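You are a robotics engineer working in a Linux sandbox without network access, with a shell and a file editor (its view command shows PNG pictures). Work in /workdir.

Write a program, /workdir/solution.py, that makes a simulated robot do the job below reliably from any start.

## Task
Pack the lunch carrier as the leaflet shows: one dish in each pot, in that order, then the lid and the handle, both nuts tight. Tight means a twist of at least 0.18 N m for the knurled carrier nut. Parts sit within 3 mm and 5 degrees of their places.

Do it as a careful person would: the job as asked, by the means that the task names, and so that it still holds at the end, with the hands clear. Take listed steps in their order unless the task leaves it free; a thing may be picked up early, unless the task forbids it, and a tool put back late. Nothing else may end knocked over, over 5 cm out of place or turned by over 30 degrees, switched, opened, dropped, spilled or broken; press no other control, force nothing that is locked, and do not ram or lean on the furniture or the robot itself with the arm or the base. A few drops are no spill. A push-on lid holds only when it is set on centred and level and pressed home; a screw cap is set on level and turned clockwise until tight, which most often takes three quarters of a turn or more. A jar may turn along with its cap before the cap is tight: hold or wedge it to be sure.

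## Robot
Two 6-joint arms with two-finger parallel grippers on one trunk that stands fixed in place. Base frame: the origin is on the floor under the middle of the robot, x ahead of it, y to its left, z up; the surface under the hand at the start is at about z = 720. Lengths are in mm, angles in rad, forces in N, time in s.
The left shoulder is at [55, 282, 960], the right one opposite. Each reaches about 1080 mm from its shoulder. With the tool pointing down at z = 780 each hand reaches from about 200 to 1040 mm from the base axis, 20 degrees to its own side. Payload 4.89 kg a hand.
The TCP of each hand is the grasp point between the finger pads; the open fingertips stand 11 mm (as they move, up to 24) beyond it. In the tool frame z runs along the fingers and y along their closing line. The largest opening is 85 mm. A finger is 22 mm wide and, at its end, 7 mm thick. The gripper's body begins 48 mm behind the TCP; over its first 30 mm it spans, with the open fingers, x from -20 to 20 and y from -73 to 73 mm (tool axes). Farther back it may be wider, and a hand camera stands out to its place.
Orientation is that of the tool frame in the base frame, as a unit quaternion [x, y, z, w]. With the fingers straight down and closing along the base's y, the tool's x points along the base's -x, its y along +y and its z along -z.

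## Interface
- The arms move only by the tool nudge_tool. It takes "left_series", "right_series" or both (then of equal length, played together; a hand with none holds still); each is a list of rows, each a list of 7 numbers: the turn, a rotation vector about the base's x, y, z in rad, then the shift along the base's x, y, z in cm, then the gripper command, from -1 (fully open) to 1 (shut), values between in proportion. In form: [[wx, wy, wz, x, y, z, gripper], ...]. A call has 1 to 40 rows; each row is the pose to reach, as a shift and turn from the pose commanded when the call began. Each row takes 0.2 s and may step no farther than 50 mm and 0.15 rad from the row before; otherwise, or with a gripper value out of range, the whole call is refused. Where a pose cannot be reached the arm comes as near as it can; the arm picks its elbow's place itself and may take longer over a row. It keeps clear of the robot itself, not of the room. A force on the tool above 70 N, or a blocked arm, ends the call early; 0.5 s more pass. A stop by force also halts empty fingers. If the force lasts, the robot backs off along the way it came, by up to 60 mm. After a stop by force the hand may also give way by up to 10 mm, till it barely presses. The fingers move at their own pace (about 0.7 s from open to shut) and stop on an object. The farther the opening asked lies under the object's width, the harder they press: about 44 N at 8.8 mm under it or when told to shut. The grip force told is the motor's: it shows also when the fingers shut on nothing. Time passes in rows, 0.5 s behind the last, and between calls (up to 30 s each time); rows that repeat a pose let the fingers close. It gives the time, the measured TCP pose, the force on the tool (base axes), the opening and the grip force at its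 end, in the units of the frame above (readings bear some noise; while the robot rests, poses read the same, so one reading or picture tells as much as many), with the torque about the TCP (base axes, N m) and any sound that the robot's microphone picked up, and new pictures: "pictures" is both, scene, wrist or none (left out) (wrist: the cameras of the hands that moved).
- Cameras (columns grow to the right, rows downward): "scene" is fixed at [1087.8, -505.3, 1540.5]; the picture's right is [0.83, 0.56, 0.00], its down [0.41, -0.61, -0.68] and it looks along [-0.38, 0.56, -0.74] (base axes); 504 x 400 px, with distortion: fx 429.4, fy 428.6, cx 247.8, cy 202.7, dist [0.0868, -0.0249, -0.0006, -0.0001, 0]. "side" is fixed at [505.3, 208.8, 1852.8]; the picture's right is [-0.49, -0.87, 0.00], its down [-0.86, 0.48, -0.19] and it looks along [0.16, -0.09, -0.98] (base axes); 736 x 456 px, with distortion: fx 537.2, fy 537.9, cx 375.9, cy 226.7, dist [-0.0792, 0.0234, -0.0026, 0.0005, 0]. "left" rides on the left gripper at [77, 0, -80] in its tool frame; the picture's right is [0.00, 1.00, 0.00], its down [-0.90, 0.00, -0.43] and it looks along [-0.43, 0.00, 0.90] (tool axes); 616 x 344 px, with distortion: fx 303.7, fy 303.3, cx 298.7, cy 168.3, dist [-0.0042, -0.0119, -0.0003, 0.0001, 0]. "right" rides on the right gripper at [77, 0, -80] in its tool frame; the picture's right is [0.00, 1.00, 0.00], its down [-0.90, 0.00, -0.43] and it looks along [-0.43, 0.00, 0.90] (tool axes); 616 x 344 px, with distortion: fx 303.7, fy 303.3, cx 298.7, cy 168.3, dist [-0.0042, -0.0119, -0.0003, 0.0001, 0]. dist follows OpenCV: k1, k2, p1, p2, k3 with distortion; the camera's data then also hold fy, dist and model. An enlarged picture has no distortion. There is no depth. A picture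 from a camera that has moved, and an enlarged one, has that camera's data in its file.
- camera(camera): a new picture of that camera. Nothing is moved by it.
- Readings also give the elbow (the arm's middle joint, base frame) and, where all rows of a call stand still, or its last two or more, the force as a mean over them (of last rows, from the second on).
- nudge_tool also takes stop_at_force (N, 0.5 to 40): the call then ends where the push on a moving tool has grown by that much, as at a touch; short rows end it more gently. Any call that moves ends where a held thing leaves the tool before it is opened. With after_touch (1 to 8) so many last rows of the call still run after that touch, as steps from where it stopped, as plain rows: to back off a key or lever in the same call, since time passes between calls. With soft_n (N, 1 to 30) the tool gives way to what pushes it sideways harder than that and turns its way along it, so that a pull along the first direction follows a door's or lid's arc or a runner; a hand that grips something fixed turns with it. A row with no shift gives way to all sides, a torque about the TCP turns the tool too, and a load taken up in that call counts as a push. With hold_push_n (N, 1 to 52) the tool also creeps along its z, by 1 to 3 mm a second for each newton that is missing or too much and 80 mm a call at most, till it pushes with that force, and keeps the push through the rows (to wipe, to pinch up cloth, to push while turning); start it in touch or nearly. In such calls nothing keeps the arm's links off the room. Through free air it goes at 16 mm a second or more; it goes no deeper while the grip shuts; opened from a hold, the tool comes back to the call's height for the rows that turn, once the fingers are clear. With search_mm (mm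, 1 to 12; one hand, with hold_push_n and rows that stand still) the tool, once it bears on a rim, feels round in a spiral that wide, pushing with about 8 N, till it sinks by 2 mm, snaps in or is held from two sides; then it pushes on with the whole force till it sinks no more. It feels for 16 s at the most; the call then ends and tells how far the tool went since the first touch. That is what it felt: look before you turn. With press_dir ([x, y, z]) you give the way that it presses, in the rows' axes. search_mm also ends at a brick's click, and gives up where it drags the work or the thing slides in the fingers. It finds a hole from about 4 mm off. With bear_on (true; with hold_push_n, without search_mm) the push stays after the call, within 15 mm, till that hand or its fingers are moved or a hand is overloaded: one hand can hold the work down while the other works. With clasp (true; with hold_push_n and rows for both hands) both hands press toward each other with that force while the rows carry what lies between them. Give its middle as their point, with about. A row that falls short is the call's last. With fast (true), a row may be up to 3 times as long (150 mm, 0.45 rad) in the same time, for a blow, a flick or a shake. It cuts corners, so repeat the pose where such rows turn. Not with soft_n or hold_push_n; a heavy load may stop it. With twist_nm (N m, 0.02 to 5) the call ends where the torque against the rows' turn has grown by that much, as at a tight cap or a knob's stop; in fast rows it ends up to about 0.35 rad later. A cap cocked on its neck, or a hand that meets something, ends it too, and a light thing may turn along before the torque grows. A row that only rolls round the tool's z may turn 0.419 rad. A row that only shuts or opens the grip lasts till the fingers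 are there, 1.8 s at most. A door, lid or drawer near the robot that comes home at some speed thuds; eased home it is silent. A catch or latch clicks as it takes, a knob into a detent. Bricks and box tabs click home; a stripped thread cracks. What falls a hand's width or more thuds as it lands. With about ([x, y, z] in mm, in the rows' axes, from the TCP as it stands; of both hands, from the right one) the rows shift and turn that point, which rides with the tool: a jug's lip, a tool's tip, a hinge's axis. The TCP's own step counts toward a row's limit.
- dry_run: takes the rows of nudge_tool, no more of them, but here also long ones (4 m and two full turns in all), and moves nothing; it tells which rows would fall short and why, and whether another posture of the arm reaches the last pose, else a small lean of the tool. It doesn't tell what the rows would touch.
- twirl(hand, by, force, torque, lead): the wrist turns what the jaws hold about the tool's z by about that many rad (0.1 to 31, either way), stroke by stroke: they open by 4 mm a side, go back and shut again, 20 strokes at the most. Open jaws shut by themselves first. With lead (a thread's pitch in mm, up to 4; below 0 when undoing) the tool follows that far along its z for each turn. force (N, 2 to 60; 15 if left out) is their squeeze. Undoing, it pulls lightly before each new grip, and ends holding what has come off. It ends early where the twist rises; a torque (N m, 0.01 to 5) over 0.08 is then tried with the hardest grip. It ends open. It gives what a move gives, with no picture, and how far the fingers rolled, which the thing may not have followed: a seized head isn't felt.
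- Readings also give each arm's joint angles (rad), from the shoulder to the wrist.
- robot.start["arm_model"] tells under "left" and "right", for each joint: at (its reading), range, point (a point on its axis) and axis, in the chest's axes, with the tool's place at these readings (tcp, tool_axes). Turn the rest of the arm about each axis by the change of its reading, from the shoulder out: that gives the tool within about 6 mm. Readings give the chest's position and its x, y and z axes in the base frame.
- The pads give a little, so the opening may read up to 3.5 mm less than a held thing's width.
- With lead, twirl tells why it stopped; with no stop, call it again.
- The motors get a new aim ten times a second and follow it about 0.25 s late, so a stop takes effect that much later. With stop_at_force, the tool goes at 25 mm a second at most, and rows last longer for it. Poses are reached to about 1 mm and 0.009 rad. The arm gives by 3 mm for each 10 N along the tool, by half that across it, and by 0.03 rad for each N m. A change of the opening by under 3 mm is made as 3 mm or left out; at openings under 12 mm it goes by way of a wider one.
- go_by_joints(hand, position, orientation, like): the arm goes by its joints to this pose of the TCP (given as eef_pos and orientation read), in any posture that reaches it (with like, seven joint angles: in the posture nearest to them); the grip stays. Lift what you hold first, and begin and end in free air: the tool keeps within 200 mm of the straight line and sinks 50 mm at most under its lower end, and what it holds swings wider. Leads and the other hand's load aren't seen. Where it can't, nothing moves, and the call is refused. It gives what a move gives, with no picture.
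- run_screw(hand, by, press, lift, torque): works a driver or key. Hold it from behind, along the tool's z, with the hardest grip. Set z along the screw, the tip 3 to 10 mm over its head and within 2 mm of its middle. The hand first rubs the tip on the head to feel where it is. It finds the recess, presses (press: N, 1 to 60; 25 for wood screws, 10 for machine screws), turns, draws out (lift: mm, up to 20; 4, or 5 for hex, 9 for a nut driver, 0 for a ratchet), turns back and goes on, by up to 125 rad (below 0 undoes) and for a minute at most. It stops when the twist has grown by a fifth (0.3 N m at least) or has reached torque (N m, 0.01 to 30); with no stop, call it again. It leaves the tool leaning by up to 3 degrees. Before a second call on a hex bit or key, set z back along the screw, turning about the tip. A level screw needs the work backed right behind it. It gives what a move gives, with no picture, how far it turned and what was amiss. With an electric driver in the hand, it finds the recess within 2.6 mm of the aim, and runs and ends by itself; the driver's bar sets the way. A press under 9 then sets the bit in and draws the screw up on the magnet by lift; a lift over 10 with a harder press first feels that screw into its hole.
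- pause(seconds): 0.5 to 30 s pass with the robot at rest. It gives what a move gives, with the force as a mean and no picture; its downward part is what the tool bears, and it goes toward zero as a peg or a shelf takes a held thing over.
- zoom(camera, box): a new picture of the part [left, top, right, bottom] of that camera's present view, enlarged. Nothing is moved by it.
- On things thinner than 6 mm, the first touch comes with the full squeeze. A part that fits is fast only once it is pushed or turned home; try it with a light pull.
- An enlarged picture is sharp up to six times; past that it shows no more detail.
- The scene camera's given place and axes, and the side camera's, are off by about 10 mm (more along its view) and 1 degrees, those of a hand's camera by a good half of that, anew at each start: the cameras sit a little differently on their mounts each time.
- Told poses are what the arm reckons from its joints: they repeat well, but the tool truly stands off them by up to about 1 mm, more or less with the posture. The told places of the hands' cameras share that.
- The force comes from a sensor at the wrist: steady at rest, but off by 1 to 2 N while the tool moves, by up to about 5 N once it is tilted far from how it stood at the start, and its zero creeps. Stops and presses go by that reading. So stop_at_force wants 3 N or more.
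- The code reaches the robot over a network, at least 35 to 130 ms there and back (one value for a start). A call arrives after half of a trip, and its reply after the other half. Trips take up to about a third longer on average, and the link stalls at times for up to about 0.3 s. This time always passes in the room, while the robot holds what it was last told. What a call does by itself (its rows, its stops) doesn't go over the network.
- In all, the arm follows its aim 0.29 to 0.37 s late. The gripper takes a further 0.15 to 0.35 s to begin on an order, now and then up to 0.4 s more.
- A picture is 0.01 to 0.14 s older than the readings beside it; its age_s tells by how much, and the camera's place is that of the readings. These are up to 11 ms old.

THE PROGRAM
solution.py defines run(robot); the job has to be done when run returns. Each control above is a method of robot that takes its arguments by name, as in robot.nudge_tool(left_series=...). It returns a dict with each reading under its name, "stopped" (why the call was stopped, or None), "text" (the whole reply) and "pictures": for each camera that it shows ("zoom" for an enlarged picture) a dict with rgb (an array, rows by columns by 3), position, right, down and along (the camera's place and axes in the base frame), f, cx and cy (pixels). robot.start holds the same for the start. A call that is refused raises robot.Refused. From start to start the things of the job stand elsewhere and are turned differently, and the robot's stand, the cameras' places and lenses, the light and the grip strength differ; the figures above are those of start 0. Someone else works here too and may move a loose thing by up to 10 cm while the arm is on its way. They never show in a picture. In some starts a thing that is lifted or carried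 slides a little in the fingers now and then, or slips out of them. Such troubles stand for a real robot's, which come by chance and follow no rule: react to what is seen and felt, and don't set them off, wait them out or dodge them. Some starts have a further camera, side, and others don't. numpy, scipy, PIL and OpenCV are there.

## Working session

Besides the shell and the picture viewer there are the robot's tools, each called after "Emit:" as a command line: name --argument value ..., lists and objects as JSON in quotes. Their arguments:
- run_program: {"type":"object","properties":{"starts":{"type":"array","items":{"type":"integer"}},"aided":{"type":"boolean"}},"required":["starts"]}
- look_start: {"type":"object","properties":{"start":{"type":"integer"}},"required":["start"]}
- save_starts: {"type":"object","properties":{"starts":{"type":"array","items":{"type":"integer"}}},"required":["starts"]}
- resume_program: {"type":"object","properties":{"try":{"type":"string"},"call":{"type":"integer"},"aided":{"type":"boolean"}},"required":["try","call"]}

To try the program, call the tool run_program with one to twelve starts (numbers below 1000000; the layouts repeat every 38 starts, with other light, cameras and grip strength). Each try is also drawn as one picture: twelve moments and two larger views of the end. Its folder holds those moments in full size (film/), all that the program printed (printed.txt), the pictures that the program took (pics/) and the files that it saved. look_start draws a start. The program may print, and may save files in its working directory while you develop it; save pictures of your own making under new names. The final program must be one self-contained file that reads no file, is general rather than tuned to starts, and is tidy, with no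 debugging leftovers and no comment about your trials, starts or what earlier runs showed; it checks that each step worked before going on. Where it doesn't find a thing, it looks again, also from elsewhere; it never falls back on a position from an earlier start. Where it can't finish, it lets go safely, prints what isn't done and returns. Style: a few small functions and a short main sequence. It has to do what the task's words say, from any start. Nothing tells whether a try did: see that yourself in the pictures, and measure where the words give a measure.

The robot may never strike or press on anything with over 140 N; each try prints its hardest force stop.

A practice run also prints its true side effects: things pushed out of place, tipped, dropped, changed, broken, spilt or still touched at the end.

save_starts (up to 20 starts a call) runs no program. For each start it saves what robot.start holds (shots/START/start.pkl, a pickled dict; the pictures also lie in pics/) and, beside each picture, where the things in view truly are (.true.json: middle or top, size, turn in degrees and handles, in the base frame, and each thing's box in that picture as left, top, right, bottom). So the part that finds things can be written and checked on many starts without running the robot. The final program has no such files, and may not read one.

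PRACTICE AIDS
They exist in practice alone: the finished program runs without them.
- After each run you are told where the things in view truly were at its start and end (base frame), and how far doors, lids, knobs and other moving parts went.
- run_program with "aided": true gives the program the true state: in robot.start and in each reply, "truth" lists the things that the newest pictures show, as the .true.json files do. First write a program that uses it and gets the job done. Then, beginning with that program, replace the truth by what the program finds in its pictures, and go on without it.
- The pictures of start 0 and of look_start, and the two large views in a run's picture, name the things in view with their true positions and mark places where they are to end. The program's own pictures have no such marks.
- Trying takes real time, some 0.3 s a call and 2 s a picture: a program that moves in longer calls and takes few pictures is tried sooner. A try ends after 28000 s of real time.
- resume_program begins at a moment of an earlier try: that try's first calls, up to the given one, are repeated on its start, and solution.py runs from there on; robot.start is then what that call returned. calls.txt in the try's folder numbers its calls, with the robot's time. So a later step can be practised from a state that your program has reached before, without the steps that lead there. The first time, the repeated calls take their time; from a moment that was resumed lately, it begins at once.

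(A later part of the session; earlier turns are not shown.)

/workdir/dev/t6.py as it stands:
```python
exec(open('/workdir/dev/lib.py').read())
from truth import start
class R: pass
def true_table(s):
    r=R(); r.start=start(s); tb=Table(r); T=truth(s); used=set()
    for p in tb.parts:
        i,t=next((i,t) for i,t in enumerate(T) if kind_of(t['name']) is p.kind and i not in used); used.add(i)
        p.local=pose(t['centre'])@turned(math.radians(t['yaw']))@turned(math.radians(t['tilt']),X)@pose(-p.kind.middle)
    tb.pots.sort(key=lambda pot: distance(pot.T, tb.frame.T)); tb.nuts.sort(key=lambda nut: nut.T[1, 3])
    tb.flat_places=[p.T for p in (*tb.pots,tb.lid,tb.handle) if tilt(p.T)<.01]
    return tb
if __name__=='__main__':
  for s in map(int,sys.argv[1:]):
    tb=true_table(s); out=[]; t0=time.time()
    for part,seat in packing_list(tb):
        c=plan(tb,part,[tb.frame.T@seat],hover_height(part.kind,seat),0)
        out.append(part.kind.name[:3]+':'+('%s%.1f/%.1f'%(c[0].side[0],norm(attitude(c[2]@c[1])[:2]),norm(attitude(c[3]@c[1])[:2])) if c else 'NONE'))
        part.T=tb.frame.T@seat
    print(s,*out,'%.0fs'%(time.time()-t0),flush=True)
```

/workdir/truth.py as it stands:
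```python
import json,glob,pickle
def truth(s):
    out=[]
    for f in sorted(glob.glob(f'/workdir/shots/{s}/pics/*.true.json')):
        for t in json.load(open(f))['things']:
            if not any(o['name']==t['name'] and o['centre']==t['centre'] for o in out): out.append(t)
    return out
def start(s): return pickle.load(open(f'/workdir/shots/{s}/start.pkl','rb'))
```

```bash
cd /workdir && grep -v "^noise" runs/010_start0/printed.txt | cut -c1-330 | tail -70; python dev/t6.py 17 19 25 2 30
```

```text
    knurled carrier nut [754.0, 30.0, 893.0] -16.0 0 [885.0, 901.0] {}
    knurled carrier nut [745.0, 166.0, 894.0] 21.0 0 [886.0, 902.0] {}
curve zero -0.06 [np.float64(0.01), np.float64(0.0), np.float64(0.0), np.float64(0.03), np.float64(0.0), np.float64(0.0), np.float64(-0.01), np.float64(0.01)] 636.1
    lunch carrier frame [749.0, 98.0, 816.0] -86.0 0 [730.0, 902.0] {}
    carrier lid [749.0, 98.0, 886.0] -86.0 0 [872.0, 900.0] {}
    carrier handle [749.0, 97.0, 910.0] -86.0 0 [880.0, 941.0] {}
    knurled carrier nut [754.0, 30.0, 893.0] -18.0 0 [885.0, 901.0] {}
    knurled carrier nut [745.0, 166.0, 894.0] 21.0 0 [886.0, 902.0] {}
curve zero -0.02 [np.float64(-0.01), np.float64(-0.01), np.float64(0.02), np.float64(0.01), np.float64(0.01), np.float64(0.01), np.float64(0.0), np.float64(0.02)] 658.7
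    lunch carrier frame [749.0, 98.0, 816.0] -86.0 0 [730.0, 902.0] {}
    carrier lid [749.0, 98.0, 886.0] -86.0 0 [872.0, 900.0] {}
    carrier handle [749.0, 97.0, 910.0] -86.0 0 [880.0, 941.0] {}
    knurled carrier nut [753.0, 30.0, 893.0] -23.0 0 [885.0, 901.0] {}
    knurled carrier nut [745.0, 166.0, 894.0] 21.0 0 [886.0, 902.0] {}
curve zero -0.01 [np.float64(0.02), np.float64(0.02), np.float64(0.01), np.float64(0.01), np.float64(0.01), np.float64(0.0), np.float64(0.01), np.float64(0.0)] 681.0
    lunch carrier frame [749.0, 98.0, 816.0] -86.0 0 [730.0, 902.0] {}
    carrier lid [749.0, 98.0, 886.0] -86.0 0 [872.0, 900.0] {}
    carrier handle [748.0, 97.0, 910.0] -86.0 0 [880.0, 941.0] {}
    knurled carrier nut [753.0, 30.0, 893.0] -30.0 0 [885.0, 901.0] {}
    knurled carrier nut [745.0, 166.0, 894.0] 21.0 0 [886.0, 902.0] {}
curve zero -0.04 [np.float64(0.0), np.float64(0.03), np.float64(-0.02), np.float64(0.01), np.float64(0.0), np.float64(0.0), np.float64(0.0), np.float64(0.0)] 703.1
    lunch carrier frame [749.0, 98.0, 816.0] -86.0 0 [730.0, 902.0] {}
    carrier lid [749.0, 98.0, 886.0] -86.0 0 [872.0, 900.0] {}
    carrier handle [748.0, 97.0, 910.0] -87.0 0 [880.0, 941.0] {}
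    knurled carrier nut [753.0, 30.0, 893.0] -34.0 0 [885.0, 901.0] {}
    knurled carrier nut [745.0, 166.0, 894.0] 21.0 0 [886.0, 902.0] {}
curve zero 0.01 [np.float64(0.0), np.float64(0.0), np.float64(0.02), np.float64(-0.01), np.float64(0.0), np.float64(0.03), np.float64(-0.01), np.float64(0.01)] 725.3
    lunch carrier frame [749.0, 98.0, 816.0] -86.0 0 [730.0, 902.0] {}
    carrier lid [749.0, 98.0, 886.0] -86.0 0 [872.0, 900.0] {}
    carrier handle [748.0, 97.0, 910.0] -87.0 0 [880.0, 941.0] {}
    knurled carrier nut [753.0, 30.0, 893.0] -36.0 0 [885.0, 901.0] {}
    knurled carrier nut [745.0, 166.0, 894.0] 21.0 0 [886.0, 902.0] {}
curve zero 0.01 [np.float64(-0.01), np.float64(0.02), np.float64(-0.01), np.float64(0.0), np.float64(0.01), np.float64(0.01), np.float64(0.0), np.float64(0.01)] 747.5
    lunch carrier frame [749.0, 98.0, 816.0] -86.0 0 [730.0, 902.0] {}
    carrier lid [749.0, 98.0, 886.0] -86.0 0 [872.0, 900.0] {}
    carrier handle [748.0, 97.0, 910.0] -87.0 0 [880.0, 941.0] {}
    knurled carrier nut [753.0, 30.0, 893.0] -36.0 0 [885.0, 901.0] {}
    knurled carrier nut [745.0, 166.0, 894.0] 21.0 0 [886.0, 902.0] {}
curve zero -0.01 [np.float64(-0.02), np.float64(0.01), np.float64(-0.01), np.float64(-0.02), np.float64(0.03), np.float64(0.0), np.float64(0.0), np.float64(0.0)] 769.5
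    lunch carrier frame [749.0, 98.0, 816.0] -86.0 0 [730.0, 902.0] {}
    carrier lid [749.0, 98.0, 886.0] -86.0 0 [872.0, 900.0] {}
    carrier handle [748.0, 97.0, 910.0] -87.0 0 [880.0, 941.0] {}
    knurled carrier nut [753.0, 30.0, 893.0] -36.0 0 [885.0, 901.0] {}
    knurled carrier nut [745.0, 166.0, 894.0] 21.0 0 [886.0, 902.0] {}
curve zero 0.02 [np.float64(-0.01), np.float64(0.0), np.float64(0.01), np.float64(0.01), np.float64(0.02), np.float64(-0.02), np.float64(0.0), np.float64(0.0)] 791.6
    lunch carrier frame [749.0, 98.0, 816.0] -86.0 0 [730.0, 902.0] {}
    carrier lid [749.0, 98.0, 886.0] -86.0 0 [872.0, 900.0] {}
    carrier handle [748.0, 97.0, 910.0] -87.0 0 [880.0, 941.0] {}
    knurled carrier nut [753.0, 30.0, 893.0] -37.0 0 [885.0, 901.0] {}
    knurled carrier nut [745.0, 166.0, 894.0] 21.0 0 [886.0, 902.0] {}
curve zero -0.01 [np.float64(0.0), np.float64(0.01), np.float64(0.01), np.float64(-0.02), np.float64(0.02), np.float64(0.01), np.float64(0.01), np.float64(0.0)] 813.9
    lunch carrier frame [749.0, 98.0, 816.0] -86.0 0 [730.0, 902.0] {}
    carrier lid [749.0, 98.0, 886.0] -86.0 0 [872.0, 900.0] {}
    carrier handle [748.0, 97.0, 910.0] -87.0 0 [880.0, 941.0] {}
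    knurled carrier nut [753.0, 30.0, 893.0] -37.0 0 [885.0, 901.0] {}
    knurled carrier nut [745.0, 166.0, 894.0] 21.0 0 [886.0, 902.0] {}
visit t 822.4 [746.9 136.6 914.2] yaw -87.9 F [-0.6  1.   0.5] M [-0.17 -0.08  0.03] w 36.0 0.0  []
curve zero 0.02 [np.float64(-0.15), np.float64(-0.03), np.float64(-0.02), np.float64(-0.04), np.float64(-0.01), np.float64(0.03), np.float64(0.02), np.float64(0.04), np.float64(0.06), np.float64(0.06), np.float64(0.12), np.float64(0.12), np.float64(0.16), np.float64(0.25)] 853.1
    lunch carrier frame [755.0, 94.0, 816.0] -80.0 0 [730.0, 903.0] {}
    carrier lid [756.0, 93.0, 886.0] -79.0 0 [872.0, 900.0] {}
    carrier handle [753.0, 92.0, 911.0] -80.0 4 [879.0, 942.0] {}
    knurled carrier nut [767.0, 27.0, 893.0] -29.0 0 [885.0, 901.0] {}
    knurled carrier nut [743.0, 161.0, 894.0] 34.0 0 [886.0, 902.0] {}
visit t 862.2 [752.    1.4 913.9] yaw -87.6 F [0.  0.3 1.3] M [-0.06  0.    0.03] w 36.0 0.1  []
curve zero -0.06 [np.float64(0.01), np.float64(0.02), np.float64(0.02), np.float64(0.01), np.float64(0.04), np.float64(0.02), np.float64(0.02), np.float64(-0.02), np.float64(0.02), np.float64(0.01), np.float64(-0.01), np.float64(-0.01), np.float64(-0.01), np.float64(0.0), np.float64(0.01), np.float64(0.01), np.float64(0.01), np.
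    lunch carrier frame [751.0, 100.0, 816.0] -82.0 0 [730.0, 902.0] {}
    carrier lid [752.0, 99.0, 886.0] -82.0 0 [872.0, 900.0] {}
    carrier handle [751.0, 99.0, 910.0] -82.0 0 [880.0, 941.0] {}
    knurled carrier nut [760.0, 33.0, 893.0] -31.0 0 [885.0, 901.0] {}
    knurled carrier nut [742.0, 168.0, 894.0] 19.0 0 [886.0, 902.0] {}
17 pot:l0.0/0.0 cor:l0.4/0.0 pot:l0.0/0.0 por:r0.1/0.1 pot:l0.1/0.1 sau:r0.1/0.1 pot:l0.3/0.3 fla:r0.0/0.1 lid:l0.1/0.1 han:l0.5/0.4 nut:r0.4/0.4 nut:l0.3/0.3 10s
19 pot:l0.2/0.2 cor:NONE pot:r0.1/0.1 por:r0.2/0.2 pot:l0.3/0.3 sau:r0.2/0.2 pot:l0.2/0.2 fla:r0.3/0.3 lid:r0.3/0.3 han:r0.3/0.3 nut:r0.3/0.3 nut:r0.6/0.6 7s
25 pot:l0.0/0.0 cor:NONE pot:l0.0/0.0 por:r0.2/0.2 pot:l0.0/0.0 sau:r0.4/0.2 pot:l0.3/0.3 fla:r0.2/0.2 lid:l0.1/0.1 han:l0.1/0.1 nut:r0.2/0.2 nut:r0.6/0.6 8s
2 pot:l0.0/0.0 cor:r0.1/0.1 pot:l0.0/0.0 por:r0.1/0.1 pot:l0.1/0.1 sau:r0.1/0.1 pot:l0.0/0.0 fla:r0.0/0.1 lid:r0.2/0.2 han:r0.2/0.2 nut:r0.1/0.1 nut:l0.3/0.3 10s
30 pot:l0.1/0.1 cor:r0.1/0.1 pot:l0.0/0.0 por:r0.3/0.1 pot:l0.1/0.1 sau:r0.1/0.1 pot:l0.3/0.3 fla:r0.1/0.1 lid:r0.2/0.2 han:r0.2/0.2 nut:r0.1/0.1 nut:r0.4/0.4 8s
```

```bash
cd /workdir && grep -v "^noise" runs/010_start0/printed.txt | sed 's/np.float64//g' | cut -c1-200 | head -48; echo ======; sed 's/np.float64//g' runs/009_start0/printed.txt | cut -c1-220 | head -90; cat dev/ex7.py
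```

```text
strokes t 333.7 [751.    1.8 919. ] yaw -122.3 F [-0.2  0.5  0.5] M [-0.1   0.02  0.01] w 25.8 16.1  []
strokes t 347.0 [750.7   2.4 918.1] yaw -122.1 F [0.5 0.8 0.4] M [-0.14  0.08  0.02] w 26.5 20.3  []
strokes t 360.0 [751.4   2.3 917.7] yaw -122.3 F [0.3 0.2 0.2] M [-0.06  0.    0.  ] w 26.9 16.5  []
strokes t 373.5 [751.2   1.9 916.8] yaw -122.5 F [0.8 0.  0.4] M [-0.01  0.1   0.  ] w 26.9 21.3  []
strokes t 386.5 [751.4   2.  916.1] yaw -122.4 F [1.1 0.3 0.3] M [-0.07  0.04  0.02] w 26.9 16.4  []
strokes t 399.4 [751.2   2.1 915.4] yaw -122.4 F [-0.1  0.1  0. ] M [-0.03 -0.06  0.02] w 26.9 16.7  []
    lunch carrier frame [750.0, 69.0, 816.0] -88.0 0 [730.0, 902.0] {}
    carrier lid [750.0, 68.0, 886.0] -88.0 0 [872.0, 900.0] {}
    carrier handle [750.0, 68.0, 910.0] -88.0 0 [880.0, 941.0] {}
    knurled carrier nut [752.0, 1.0, 893.0] -8.0 0 [885.0, 901.0] {}
    knurled carrier nut [833.0, -151.0, 738.0] -48.0 0 [730.0, 746.0] {}
nut t 425.9 [ 833.1 -150.3  760.2] yaw -88.1 F [0.5 0.4 0.4] M [-0.06  0.1   0.04] w 26.5 21.0  []
    lunch carrier frame [750.0, 69.0, 816.0] -88.0 0 [730.0, 902.0] {}
    knurled carrier nut [752.0, 1.0, 893.0] -8.0 0 [885.0, 901.0] {}
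    knurled carrier nut [748.0, 137.0, 922.0] -47.0 0 [914.0, 930.0] {}
hover t 431.9 [746.9 136.8 944. ] yaw -88.1 F [0.3 0.1 0.5] M [-0.03  0.04  0.  ] w 26.5 20.9  []
down t 438.4 [746.6 137.1 919.9] yaw -88.1 F [0.5 1.2 0.7] M [-0.16  0.07  0.02] w 26.5 20.0 stopped in row 29 (right hand): the force on the tool changed by as mu []
    lunch carrier frame [750.0, 69.0, 816.0] -88.0 0 [730.0, 902.0] {}
    knurled carrier nut [752.0, 1.0, 893.0] -8.0 0 [885.0, 901.0] {}
    knurled carrier nut [748.0, 137.0, 898.0] -46.0 0 [890.0, 906.0] {}
strokes t 453.5 [746.4 137.6 919.6] yaw -122.6 F [-2.   2.1  2.4] M [-0.18  0.09  0.02] w 25.8 16.4  []
strokes t 467.7 [746.6 137.8 918.5] yaw -122.4 F [-2.1  1.2  2.4] M [0.06 0.09 0.03] w 25.8 20.8  []
strokes t 481.2 [746.6 138.  917.3] yaw -122.5 F [-0.2  3.2  0.7] M [0.   0.04 0.05] w 26.9 16.9  []
strokes t 494.6 [746.4 138.3 916.9] yaw -122.4 F [-0.9  2.4  2.7] M [0.01 0.02 0.04] w 25.8 16.4  []
strokes t 507.9 [746.1 138.7 916.1] yaw -122.4 F [-1.6  4.   3.3] M [-0.08 -0.03  0.06] w 25.8 21.1  []
strokes t 521.1 [747.  136.7 914.9] yaw -122.4 F [-0.4 -0.6  0.5] M [-0.07  0.14  0.02] w 24.5 0.2  []
    lunch carrier frame [749.0, 97.0, 816.0] -89.0 0 [730.0, 902.0] {}
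    carrier lid [749.0, 96.0, 886.0] -89.0 0 [872.0, 900.0] {}
    carrier handle [747.0, 95.0, 911.0] -89.0 3 [880.0, 942.0] {}
    knurled carrier nut [750.0, 29.0, 893.0] -8.0 0 [885.0, 901.0] {}
    knurled carrier nut [747.0, 165.0, 894.0] 40.0 0 [886.0, 902.0] {}
curve zero -0.01 [(-0.04), (-0.01), (0.01), (0.05), (0.11), (0.22)] 539.1
    lunch carrier frame [753.0, 94.0, 816.0] -83.0 0 [730.0, 903.0] {}
    carrier lid [753.0, 93.0, 886.0] -83.0 0 [872.0, 901.0] {}
    carrier handle [750.0, 92.0, 911.0] -83.0 4 [880.0, 943.0] {}
    knurled carrier nut [761.0, 26.0, 893.0] -2.0 0 [885.0, 901.0] {}
    knurled carrier nut [745.0, 161.0, 894.0] 38.0 0 [886.0, 902.0] {}
visit t 548.1 [751.7   1.1 913.9] yaw -88.1 F [ 1.  -0.2  1. ] M [0.02 0.12 0.02] w 36.0 0.1  []
curve zero -0.05 [(-0.01), (0.0), (0.0), (0.02), (0.0), (0.01), (0.0), (0.0)] 569.9
    lunch carrier frame [750.0, 98.0, 816.0] -85.0 0 [730.0, 902.0] {}
    carrier lid [750.0, 98.0, 886.0] -85.0 0 [872.0, 900.0] {}
    carrier handle [749.0, 97.0, 910.0] -86.0 0 [880.0, 941.0] {}
    knurled carrier nut [755.0, 31.0, 893.0] -13.0 0 [885.0, 901.0] {}
    knurled carrier nut [745.0, 166.0, 894.0] 22.0 0 [886.0, 902.0] {}
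curve zero -0.06 [(0.03), (0.0), (0.0), (0.0), (0.02), (0.01), (0.01), (0.01)] 591.9
    lunch carrier frame [749.0, 98.0, 816.0] -86.0 0 [730.0, 902.0] {}
    carrier lid [750.0, 98.0, 886.0] -86.0 0 [872.0, 900.0] {}
    carrier handle [749.0, 97.0, 910.0] -86.0 0 [880.0, 941.0] {}
======
back t 320.1 [751.5   2.1 919.2] yaw -47.5 F [1.  0.6 0.4] M [-0.09  0.14  0.02] w 34.3 0.0  []
turn0 t 325.1 [751.    1.7 919.5] yaw -128.0 F [-0.4  0.8 -0.3] M [-0.15  0.03  0.03] w 26.9 16.3  []
back t 327.9 [751.1   1.9 919.7] yaw -47.6 F [0.4 0.8 0.5] M [-0.12  0.04  0.  ] w 34.7 0.0  []
turn1 t 332.4 [750.9   2.  919.6] yaw -127.9 F [-0.5  0.5  0.2] M [-0.08 -0.05  0.01] w 25.8 21.5  []
back t 335.4 [750.9   2.1 919.2] yaw -47.8 F [0.5 0.2 0.1] M [-0.04  0.06  0.02] w 34.3 0.1  []
turn2 t 339.9 [751.   2. 919.] yaw -128.0 F [ 0.2  0.7 -0.1] M [-0.1   0.04  0.03] w 26.9 16.1  []
back t 343.0 [751.    2.3 919.2] yaw -47.6 F [0.7 0.4 0.8] M [-0.08  0.09  0.02] w 35.4 0.1  []
turn3 t 347.1 [751.    1.6 918.9] yaw -128.0 F [-0.8  0.4  0.1] M [-0.17 -0.05  0.04] w 26.9 21.4  []
back t 350.7 [751.    1.7 919.1] yaw -47.6 F [0.1 0.2 0.2] M [-0.03  0.   -0.01] w 34.7 0.0  []
turn4 t 355.2 [750.9   1.7 919. ] yaw -128.0 F [0.4 0.4 2.8] M [-0.06 -0.01  0.03] w 25.8 16.4  []
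back t 358.1 [751.    1.9 918.6] yaw -47.4 F [ 0.3  0.5 -0.2] M [-0.08  0.01 -0.01] w 34.3 0.1  []
turn5 t 362.4 [751.5   1.9 918.5] yaw -128.0 F [0.6 0.9 0.1] M [-0.16  0.06  0.02] w 26.9 16.0  []
    lunch carrier frame [750.0, 69.0, 816.0] -88.0 0 [730.0, 902.0] {}
    carrier handle [750.0, 68.0, 910.0] -89.0 0 [880.0, 941.0] {}
    knurled carrier nut [752.0, 1.0, 896.0] 77.0 0 [888.0, 904.0] {}
    knurled carrier nut [833.0, -151.0, 738.0] -48.0 0 [730.0, 746.0] {}
back t 365.4 [751.6   2.1 918.6] yaw -47.8 F [0.3 0.8 0.4] M [-0.13  0.01  0.01] w 35.4 0.1  []
turn6 t 370.4 [751.5   1.9 918.4] yaw -128.0 F [0.3 0.1 0.8] M [-0.04  0.    0.03] w 26.9 21.0  []
back t 373.7 [751.6   2.1 918.6] yaw -47.8 F [0.7 0.5 0.6] M [-0.08  0.07 -0.01] w 34.7 0.1  []
turn7 t 378.2 [751.6   2.  918.4] yaw -128.0 F [0.1 0.4 0. ] M [-0.08 -0.01  0.02] w 25.8 16.3  []
back t 381.4 [751.6   2.  917.8] yaw -47.9 F [0.5 0.6 0.5] M [-0.09  0.04  0.03] w 34.3 0.0  []
turn8 t 385.9 [751.6   2.  917.7] yaw -128.0 F [-0.1  0.8  0.6] M [-0.14 -0.05  0.06] w 26.9 16.6  []
back t 388.9 [751.7   2.1 917.8] yaw -47.8 F [0.5 0.3 0. ] M [-0.05  0.07  0.01] w 35.4 0.1  []
turn9 t 394.0 [751.7   2.  917.6] yaw -128.0 F [0.3 0.1 0.2] M [-0.05  0.02  0.03] w 26.9 16.4  []
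back t 396.9 [751.8   2.2 917.5] yaw -47.5 F [0.1 0.5 0.5] M [-0.05  0.02  0.01] w 35.4 0.1  []
turn10 t 401.4 [752.    1.9 917.5] yaw -127.9 F [-0.1  0.6  0.3] M [-0.1  -0.03  0.02] w 25.8 16.7  []
back t 404.1 [751.4   1.8 917.3] yaw -47.6 F [0.2 0.6 0.3] M [-0.1   0.02  0.01] w 34.3 0.1  []
turn11 t 408.6 [751.6   1.9 917.5] yaw -128.2 F [0.8 0.  0.6] M [-0.05  0.06  0.04] w 26.9 17.1  []
    lunch carrier frame [750.0, 68.0, 816.0] -88.0 0 [730.0, 902.0] {}
    carrier handle [750.0, 68.0, 910.0] -89.0 0 [880.0, 941.0] {}
    knurled carrier nut [752.0, 0.0, 895.0] -44.0 0 [887.0, 903.0] {}
    knurled carrier nut [833.0, -151.0, 738.0] -48.0 0 [730.0, 746.0] {}
back t 411.7 [751.6   2.  917.6] yaw -47.8 F [0.4 0.9 0.3] M [-0.14  0.05  0.02] w 35.4 0.0  []
turn12 t 416.2 [751.7   1.8 917.4] yaw -128.0 F [0.7 0.3 0.5] M [-0.09  0.08  0.02] w 26.9 16.1  []
back t 419.1 [751.7   2.  917.5] yaw -47.8 F [0.2 0.1 0.7] M [-0.01  0.02  0.  ] w 35.4 0.1  []
turn13 t 423.8 [751.8   1.9 917.2] yaw -128.0 F [0.5 0.1 0.1] M [-0.03  0.04  0.05] w 25.8 16.1  []
back t 426.7 [751.8   2.  917.4] yaw -47.8 F [0.3 0.5 0.7] M [-0.08  0.04  0.  ] w 34.3 0.0  []
turn14 t 431.6 [751.8   1.8 917.1] yaw -128.0 F [-0.1  0.5  0.9] M [-0.09 -0.05  0.02] w 26.9 16.8  []
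back t 434.6 [751.8   2.  916.5] yaw -47.6 F [0.1 0.4 0.9] M [-0.09  0.02  0.01] w 35.4 0.1  []
turn15 t 439.1 [751.9   1.9 916.4] yaw -127.9 F [ 0.  -0.3  0.1] M [ 0.04 -0.03  0.02] w 26.9 16.2  []
back t 442.0 [751.9   2.  916.6] yaw -47.8 F [ 0.9 -0.3  0.4] M [0.03 0.12 0.  ] w 35.4 0.1  []
turn16 t 446.5 [751.9   1.9 916.4] yaw -127.9 F [0.2 0.2 1.1] M [-0.05 -0.01  0.03] w 25.8 21.6  []
back t 450.0 [751.8   2.  916.5] yaw -47.8 F [0.1 0.3 1.1] M [-0.04  0.04  0.01] w 34.3 0.0  []
turn17 t 454.5 [751.9   1.9 916.4] yaw -128.0 F [ 0.5  0.9 -0.1] M [-0.14  0.05  0.02] w 26.9 17.0  []
    lunch carrier frame [750.0, 68.0, 816.0] -88.0 0 [730.0, 902.0] {}
    carrier handle [751.0, 68.0, 910.0] -88.0 0 [880.0, 941.0] {}
    knurled carrier nut [753.0, 0.0, 894.0] -165.0 0 [886.0, 902.0] {}
    knurled carrier nut [833.0, -151.0, 738.0] -48.0 0 [730.0, 746.0] {}
back t 457.6 [751.9   2.  916.5] yaw -47.6 F [ 1.1  0.8 -0.3] M [-0.14  0.14  0.02] w 35.4 0.0  []
turn18 t 462.3 [751.9   1.8 916.3] yaw -127.9 F [0.8 0.  0.6] M [-0.05  0.06  0.03] w 26.9 16.9  []
back t 465.2 [751.8   2.  915.8] yaw -47.8 F [0.5 0.1 0.2] M [-0.03  0.04 -0.01] w 35.4 0.1  []
turn19 t 469.9 [751.7   1.9 915.8] yaw -127.8 F [0.7 0.5 0.2] M [-0.09  0.08  0.03] w 25.8 21.4  []
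back t 472.9 [751.7   2.  915.9] yaw -47.8 F [0.3 0.1 0.7] M [-0.02  0.04  0.01] w 34.3 0.1  []
turn20 t 477.2 [751.8   1.9 915.7] yaw -127.9 F [0.9 0.5 1. ] M [-0.1   0.1   0.04] w 26.9 21.1  []
back t 480.1 [751.8   2.  915.9] yaw -47.8 F [0.4 0.3 0.8] M [-0.06  0.05  0.01] w 34.7 0.0  []
turn21 t 484.6 [751.7   1.7 915.8] yaw -127.9 F [0.4 0.6 3.6] M [-0.09 -0.02  0.04] w 26.9 16.5  []
back t 487.6 [751.6   1.7 915.3] yaw -47.8 F [-0.1  0.1  0.5] M [-0.03 -0.03  0.01] w 35.4 0.1  []
turn22 t 491.9 [751.8   1.6 915.1] yaw -128.0 F [0.  0.7 0.2] M [-0.13 -0.01  0.03] w 26.5 21.2  []
back t 494.9 [751.8   1.7 915.3] yaw -47.8 F [-0.4  0.8  0.8] M [-0.13 -0.07  0.02] w 34.3 0.1  []
turn23 t 499.2 [751.7   1.5 915.1] yaw -128.0 F [ 1.8 -2.   0.8] M [-0.09  0.    0.05] w 26.9 16.9  []
    lunch carrier frame [750.0, 68.0, 816.0] -88.0 0 [730.0, 903.0] {}
    carrier handle [751.0, 68.0, 910.0] -88.0 0 [880.0, 941.0] {}
    knurled carrier nut [752.0, 0.0, 892.0] 75.0 0 [884.0, 900.0] {}
    knurled carrier nut [833.0, -151.0, 738.0] -48.0 0 [730.0, 746.0] {}
back t 502.2 [751.6   1.9 915.2] yaw -47.8 F [0.3 0.3 0.7] M [-0.06  0.03  0.02] w 34.7 0.1  []
turn24 t 506.8 [751.9   1.7 915. ] yaw -128.0 F [0.5 1.  0.8] M [-0.17  0.04  0.03] w 26.9 16.7  []
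back t 509.7 [752.    1.8 915.1] yaw -47.6 F [0.4 0.1 0.6] M [-0.04  0.03  0.  ] w 34.0 0.1  []
turn25 t 514.2 [751.9   1.7 914.8] yaw -128.0 F [ 1.8 -2.4  0.7] M [-0.06  0.02  0.06] w 26.5 16.4  []
back t 517.0 [751.7   2.  914.6] yaw -47.8 F [0.5 0.2 0.8] M [-0.03  0.05  0.  ] w 34.3 0.1  []
turn26 t 523.4 [751.9   1.8 914.7] yaw -127.7 F [-0.3  0.   0.2] M [ 0.   -0.08  0.05] w 26.9 16.5  []
back t 526.8 [750.9   1.7 913.8] yaw -47.8 F [-0.2 -0.2  0.8] M [ 0.02 -0.05  0.01] w 34.7 0.2  []
turn27 t 531.9 [751.7   1.6 914.3] yaw -127.8 F [0.4 0.2 0.6] M [-0.02 -0.02  0.07] w 26.9 16.7  []
back t 534.8 [751.8   1.7 914.1] yaw -47.6 F [-0.5  0.5  0.5] M [-0.06 -0.07  0.01] w 35.4 0.1  []
turn28 t 540.1 [752.    1.5 913.7] yaw -128.0 F [ 2.1 -2.6  0.3] M [0.   0.03 0.06] w 25.8 16.7  []
back t 543.0 [751.9   2.  913.8] yaw -47.6 F [0.3 0.1 0.5] M [-0.04  0.05  0.01] w 34.3 0.1  []
turn29 t 548.2 [751.9   1.3 913.6] yaw -127.8 F [1.  0.  0.7] M [-0.04  0.08  0.05] w 26.9 16.5  []
    lunch carrier frame [751.0, 68.0, 816.0] -89.0 0 [730.0, 902.0] {}
    carrier handle [752.0, 64.0, 917.0] -88.0 7 [876.0, 957.0] {}
    knurled carrier nut [752.0, 0.0, 891.0] -45.0 0 [883.0, 899.0] {}
    knurled carrier nut [833.0, -151.0, 738.0] -48.0 0 [730.0, 746.0] {}
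back t 551.6 [751.7   2.2 913.8] yaw -47.6 F [0.2 0.5 0.8] M [-0.07  0.01  0.01] w 35.4 0.0  []
turn30 t 558.5 [751.8   2.  913.2] yaw -127.9 F [0.8 0.6 0.5] M [-0.11  0.01 -0.02] w 26.5 19.9  []
back t 561.5 [751.4   1.9 913.6] yaw -47.8 F [0.  0.3 0.6] M [-0.03 -0.01  0.01] w 34.3 0.1  []
turn31 t 566.0 [751.5   1.6 913.2] yaw -97.4 F [ 0.7 -0.4  0.7] M [-0.04  0.09 -0.04] w 26.9 20.9 stopped in row 7 (right hand): the torque grew by the amount asked; the commanded pose is  []
    lunch carrier frame [751.0, 68.0, 816.0] -89.0 0 [730.0, 902.0] {}
    carrier handle [751.0, 63.0, 917.0] -88.0 8 [876.0, 959.0] {}
    knurled carrier nut [752.0, 0.0, 891.0] -165.0 0 [883.0, 899.0] {}
    knurled carrier nut [833.0, -151.0, 738.0] -48.0 0 [730.0, 746.0] {}
back t 568.9 [751.5   1.7 913.2] yaw -47.8 F [ 0.1 -0.3  1. ] M [0.02 0.   0.01] w 34.7 0.1  []
shut t 571.1 [751.5   1.4 913.3] yaw -47.9 F [ 0.2 -1.1  0.6] M [-0.07  0.04  0.01] w 26.9 44.2  []
def run(robot):
    L, A = Arm(robot,'left'), Arm(robot,'right'); A.grip=G(25)
    fy=math.radians(-88); F=np.array([749,70,0.]); e=np.array([math.cos(fy),math.sin(fy),0])
    def sh(tag):
        r=A.last; print(tag,'t',r['clock'],A.p,'yaw %.1f'%math.degrees(math.atan2(-A.R[1,0],-A.R[0,0])),'F',A.F,'M',A.M,'w',A.width,A.gf,(r['stopped'] or '')[:90],[l for l in r['text'].split('\n') if not l.startswith(('left_','right_','chest','clock','right joints','stopped'))])
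    def watch(): tr(robot.zoom(camera='left',box=Z(299,168,3)),'nut','frame','handle')
    rod=F+68*e; z=920.0; h=0.7; pitch=1.0; stops=0
    for k in range(34):
        A.move(grip=G(35),hold=0); A.move([*rod[:2],z],rz(fy+h)@DOWN,turn=0.4,hold=0); sh('back')
        A.move(grip=G(25),hold=1)
        z-=pitch*2*h/6.283
        A.move([*rod[:2],z],rz(fy-h)@DOWN,turn=0.14,twist_nm=0.12,hold=0); sh('turn%d'%k)
        if k%6==5: watch()
        if A.last['stopped']: break
    watch()
    for tq in (0.15,0.2,0.25,0.3,0.4,0.5):
        A.move(grip=G(35),hold=0); A.move([*rod[:2],z],rz(fy+h)@DOWN,turn=0.4,hold=0); sh('back')
        A.move(grip=1,hold=3); sh('shut')
        A.move([*rod[:2],z],rz(fy-0.2)@DOWN,turn=0.03,twist_nm=tq,hold=2); sh('tight%.2f'%tq); watch()
```

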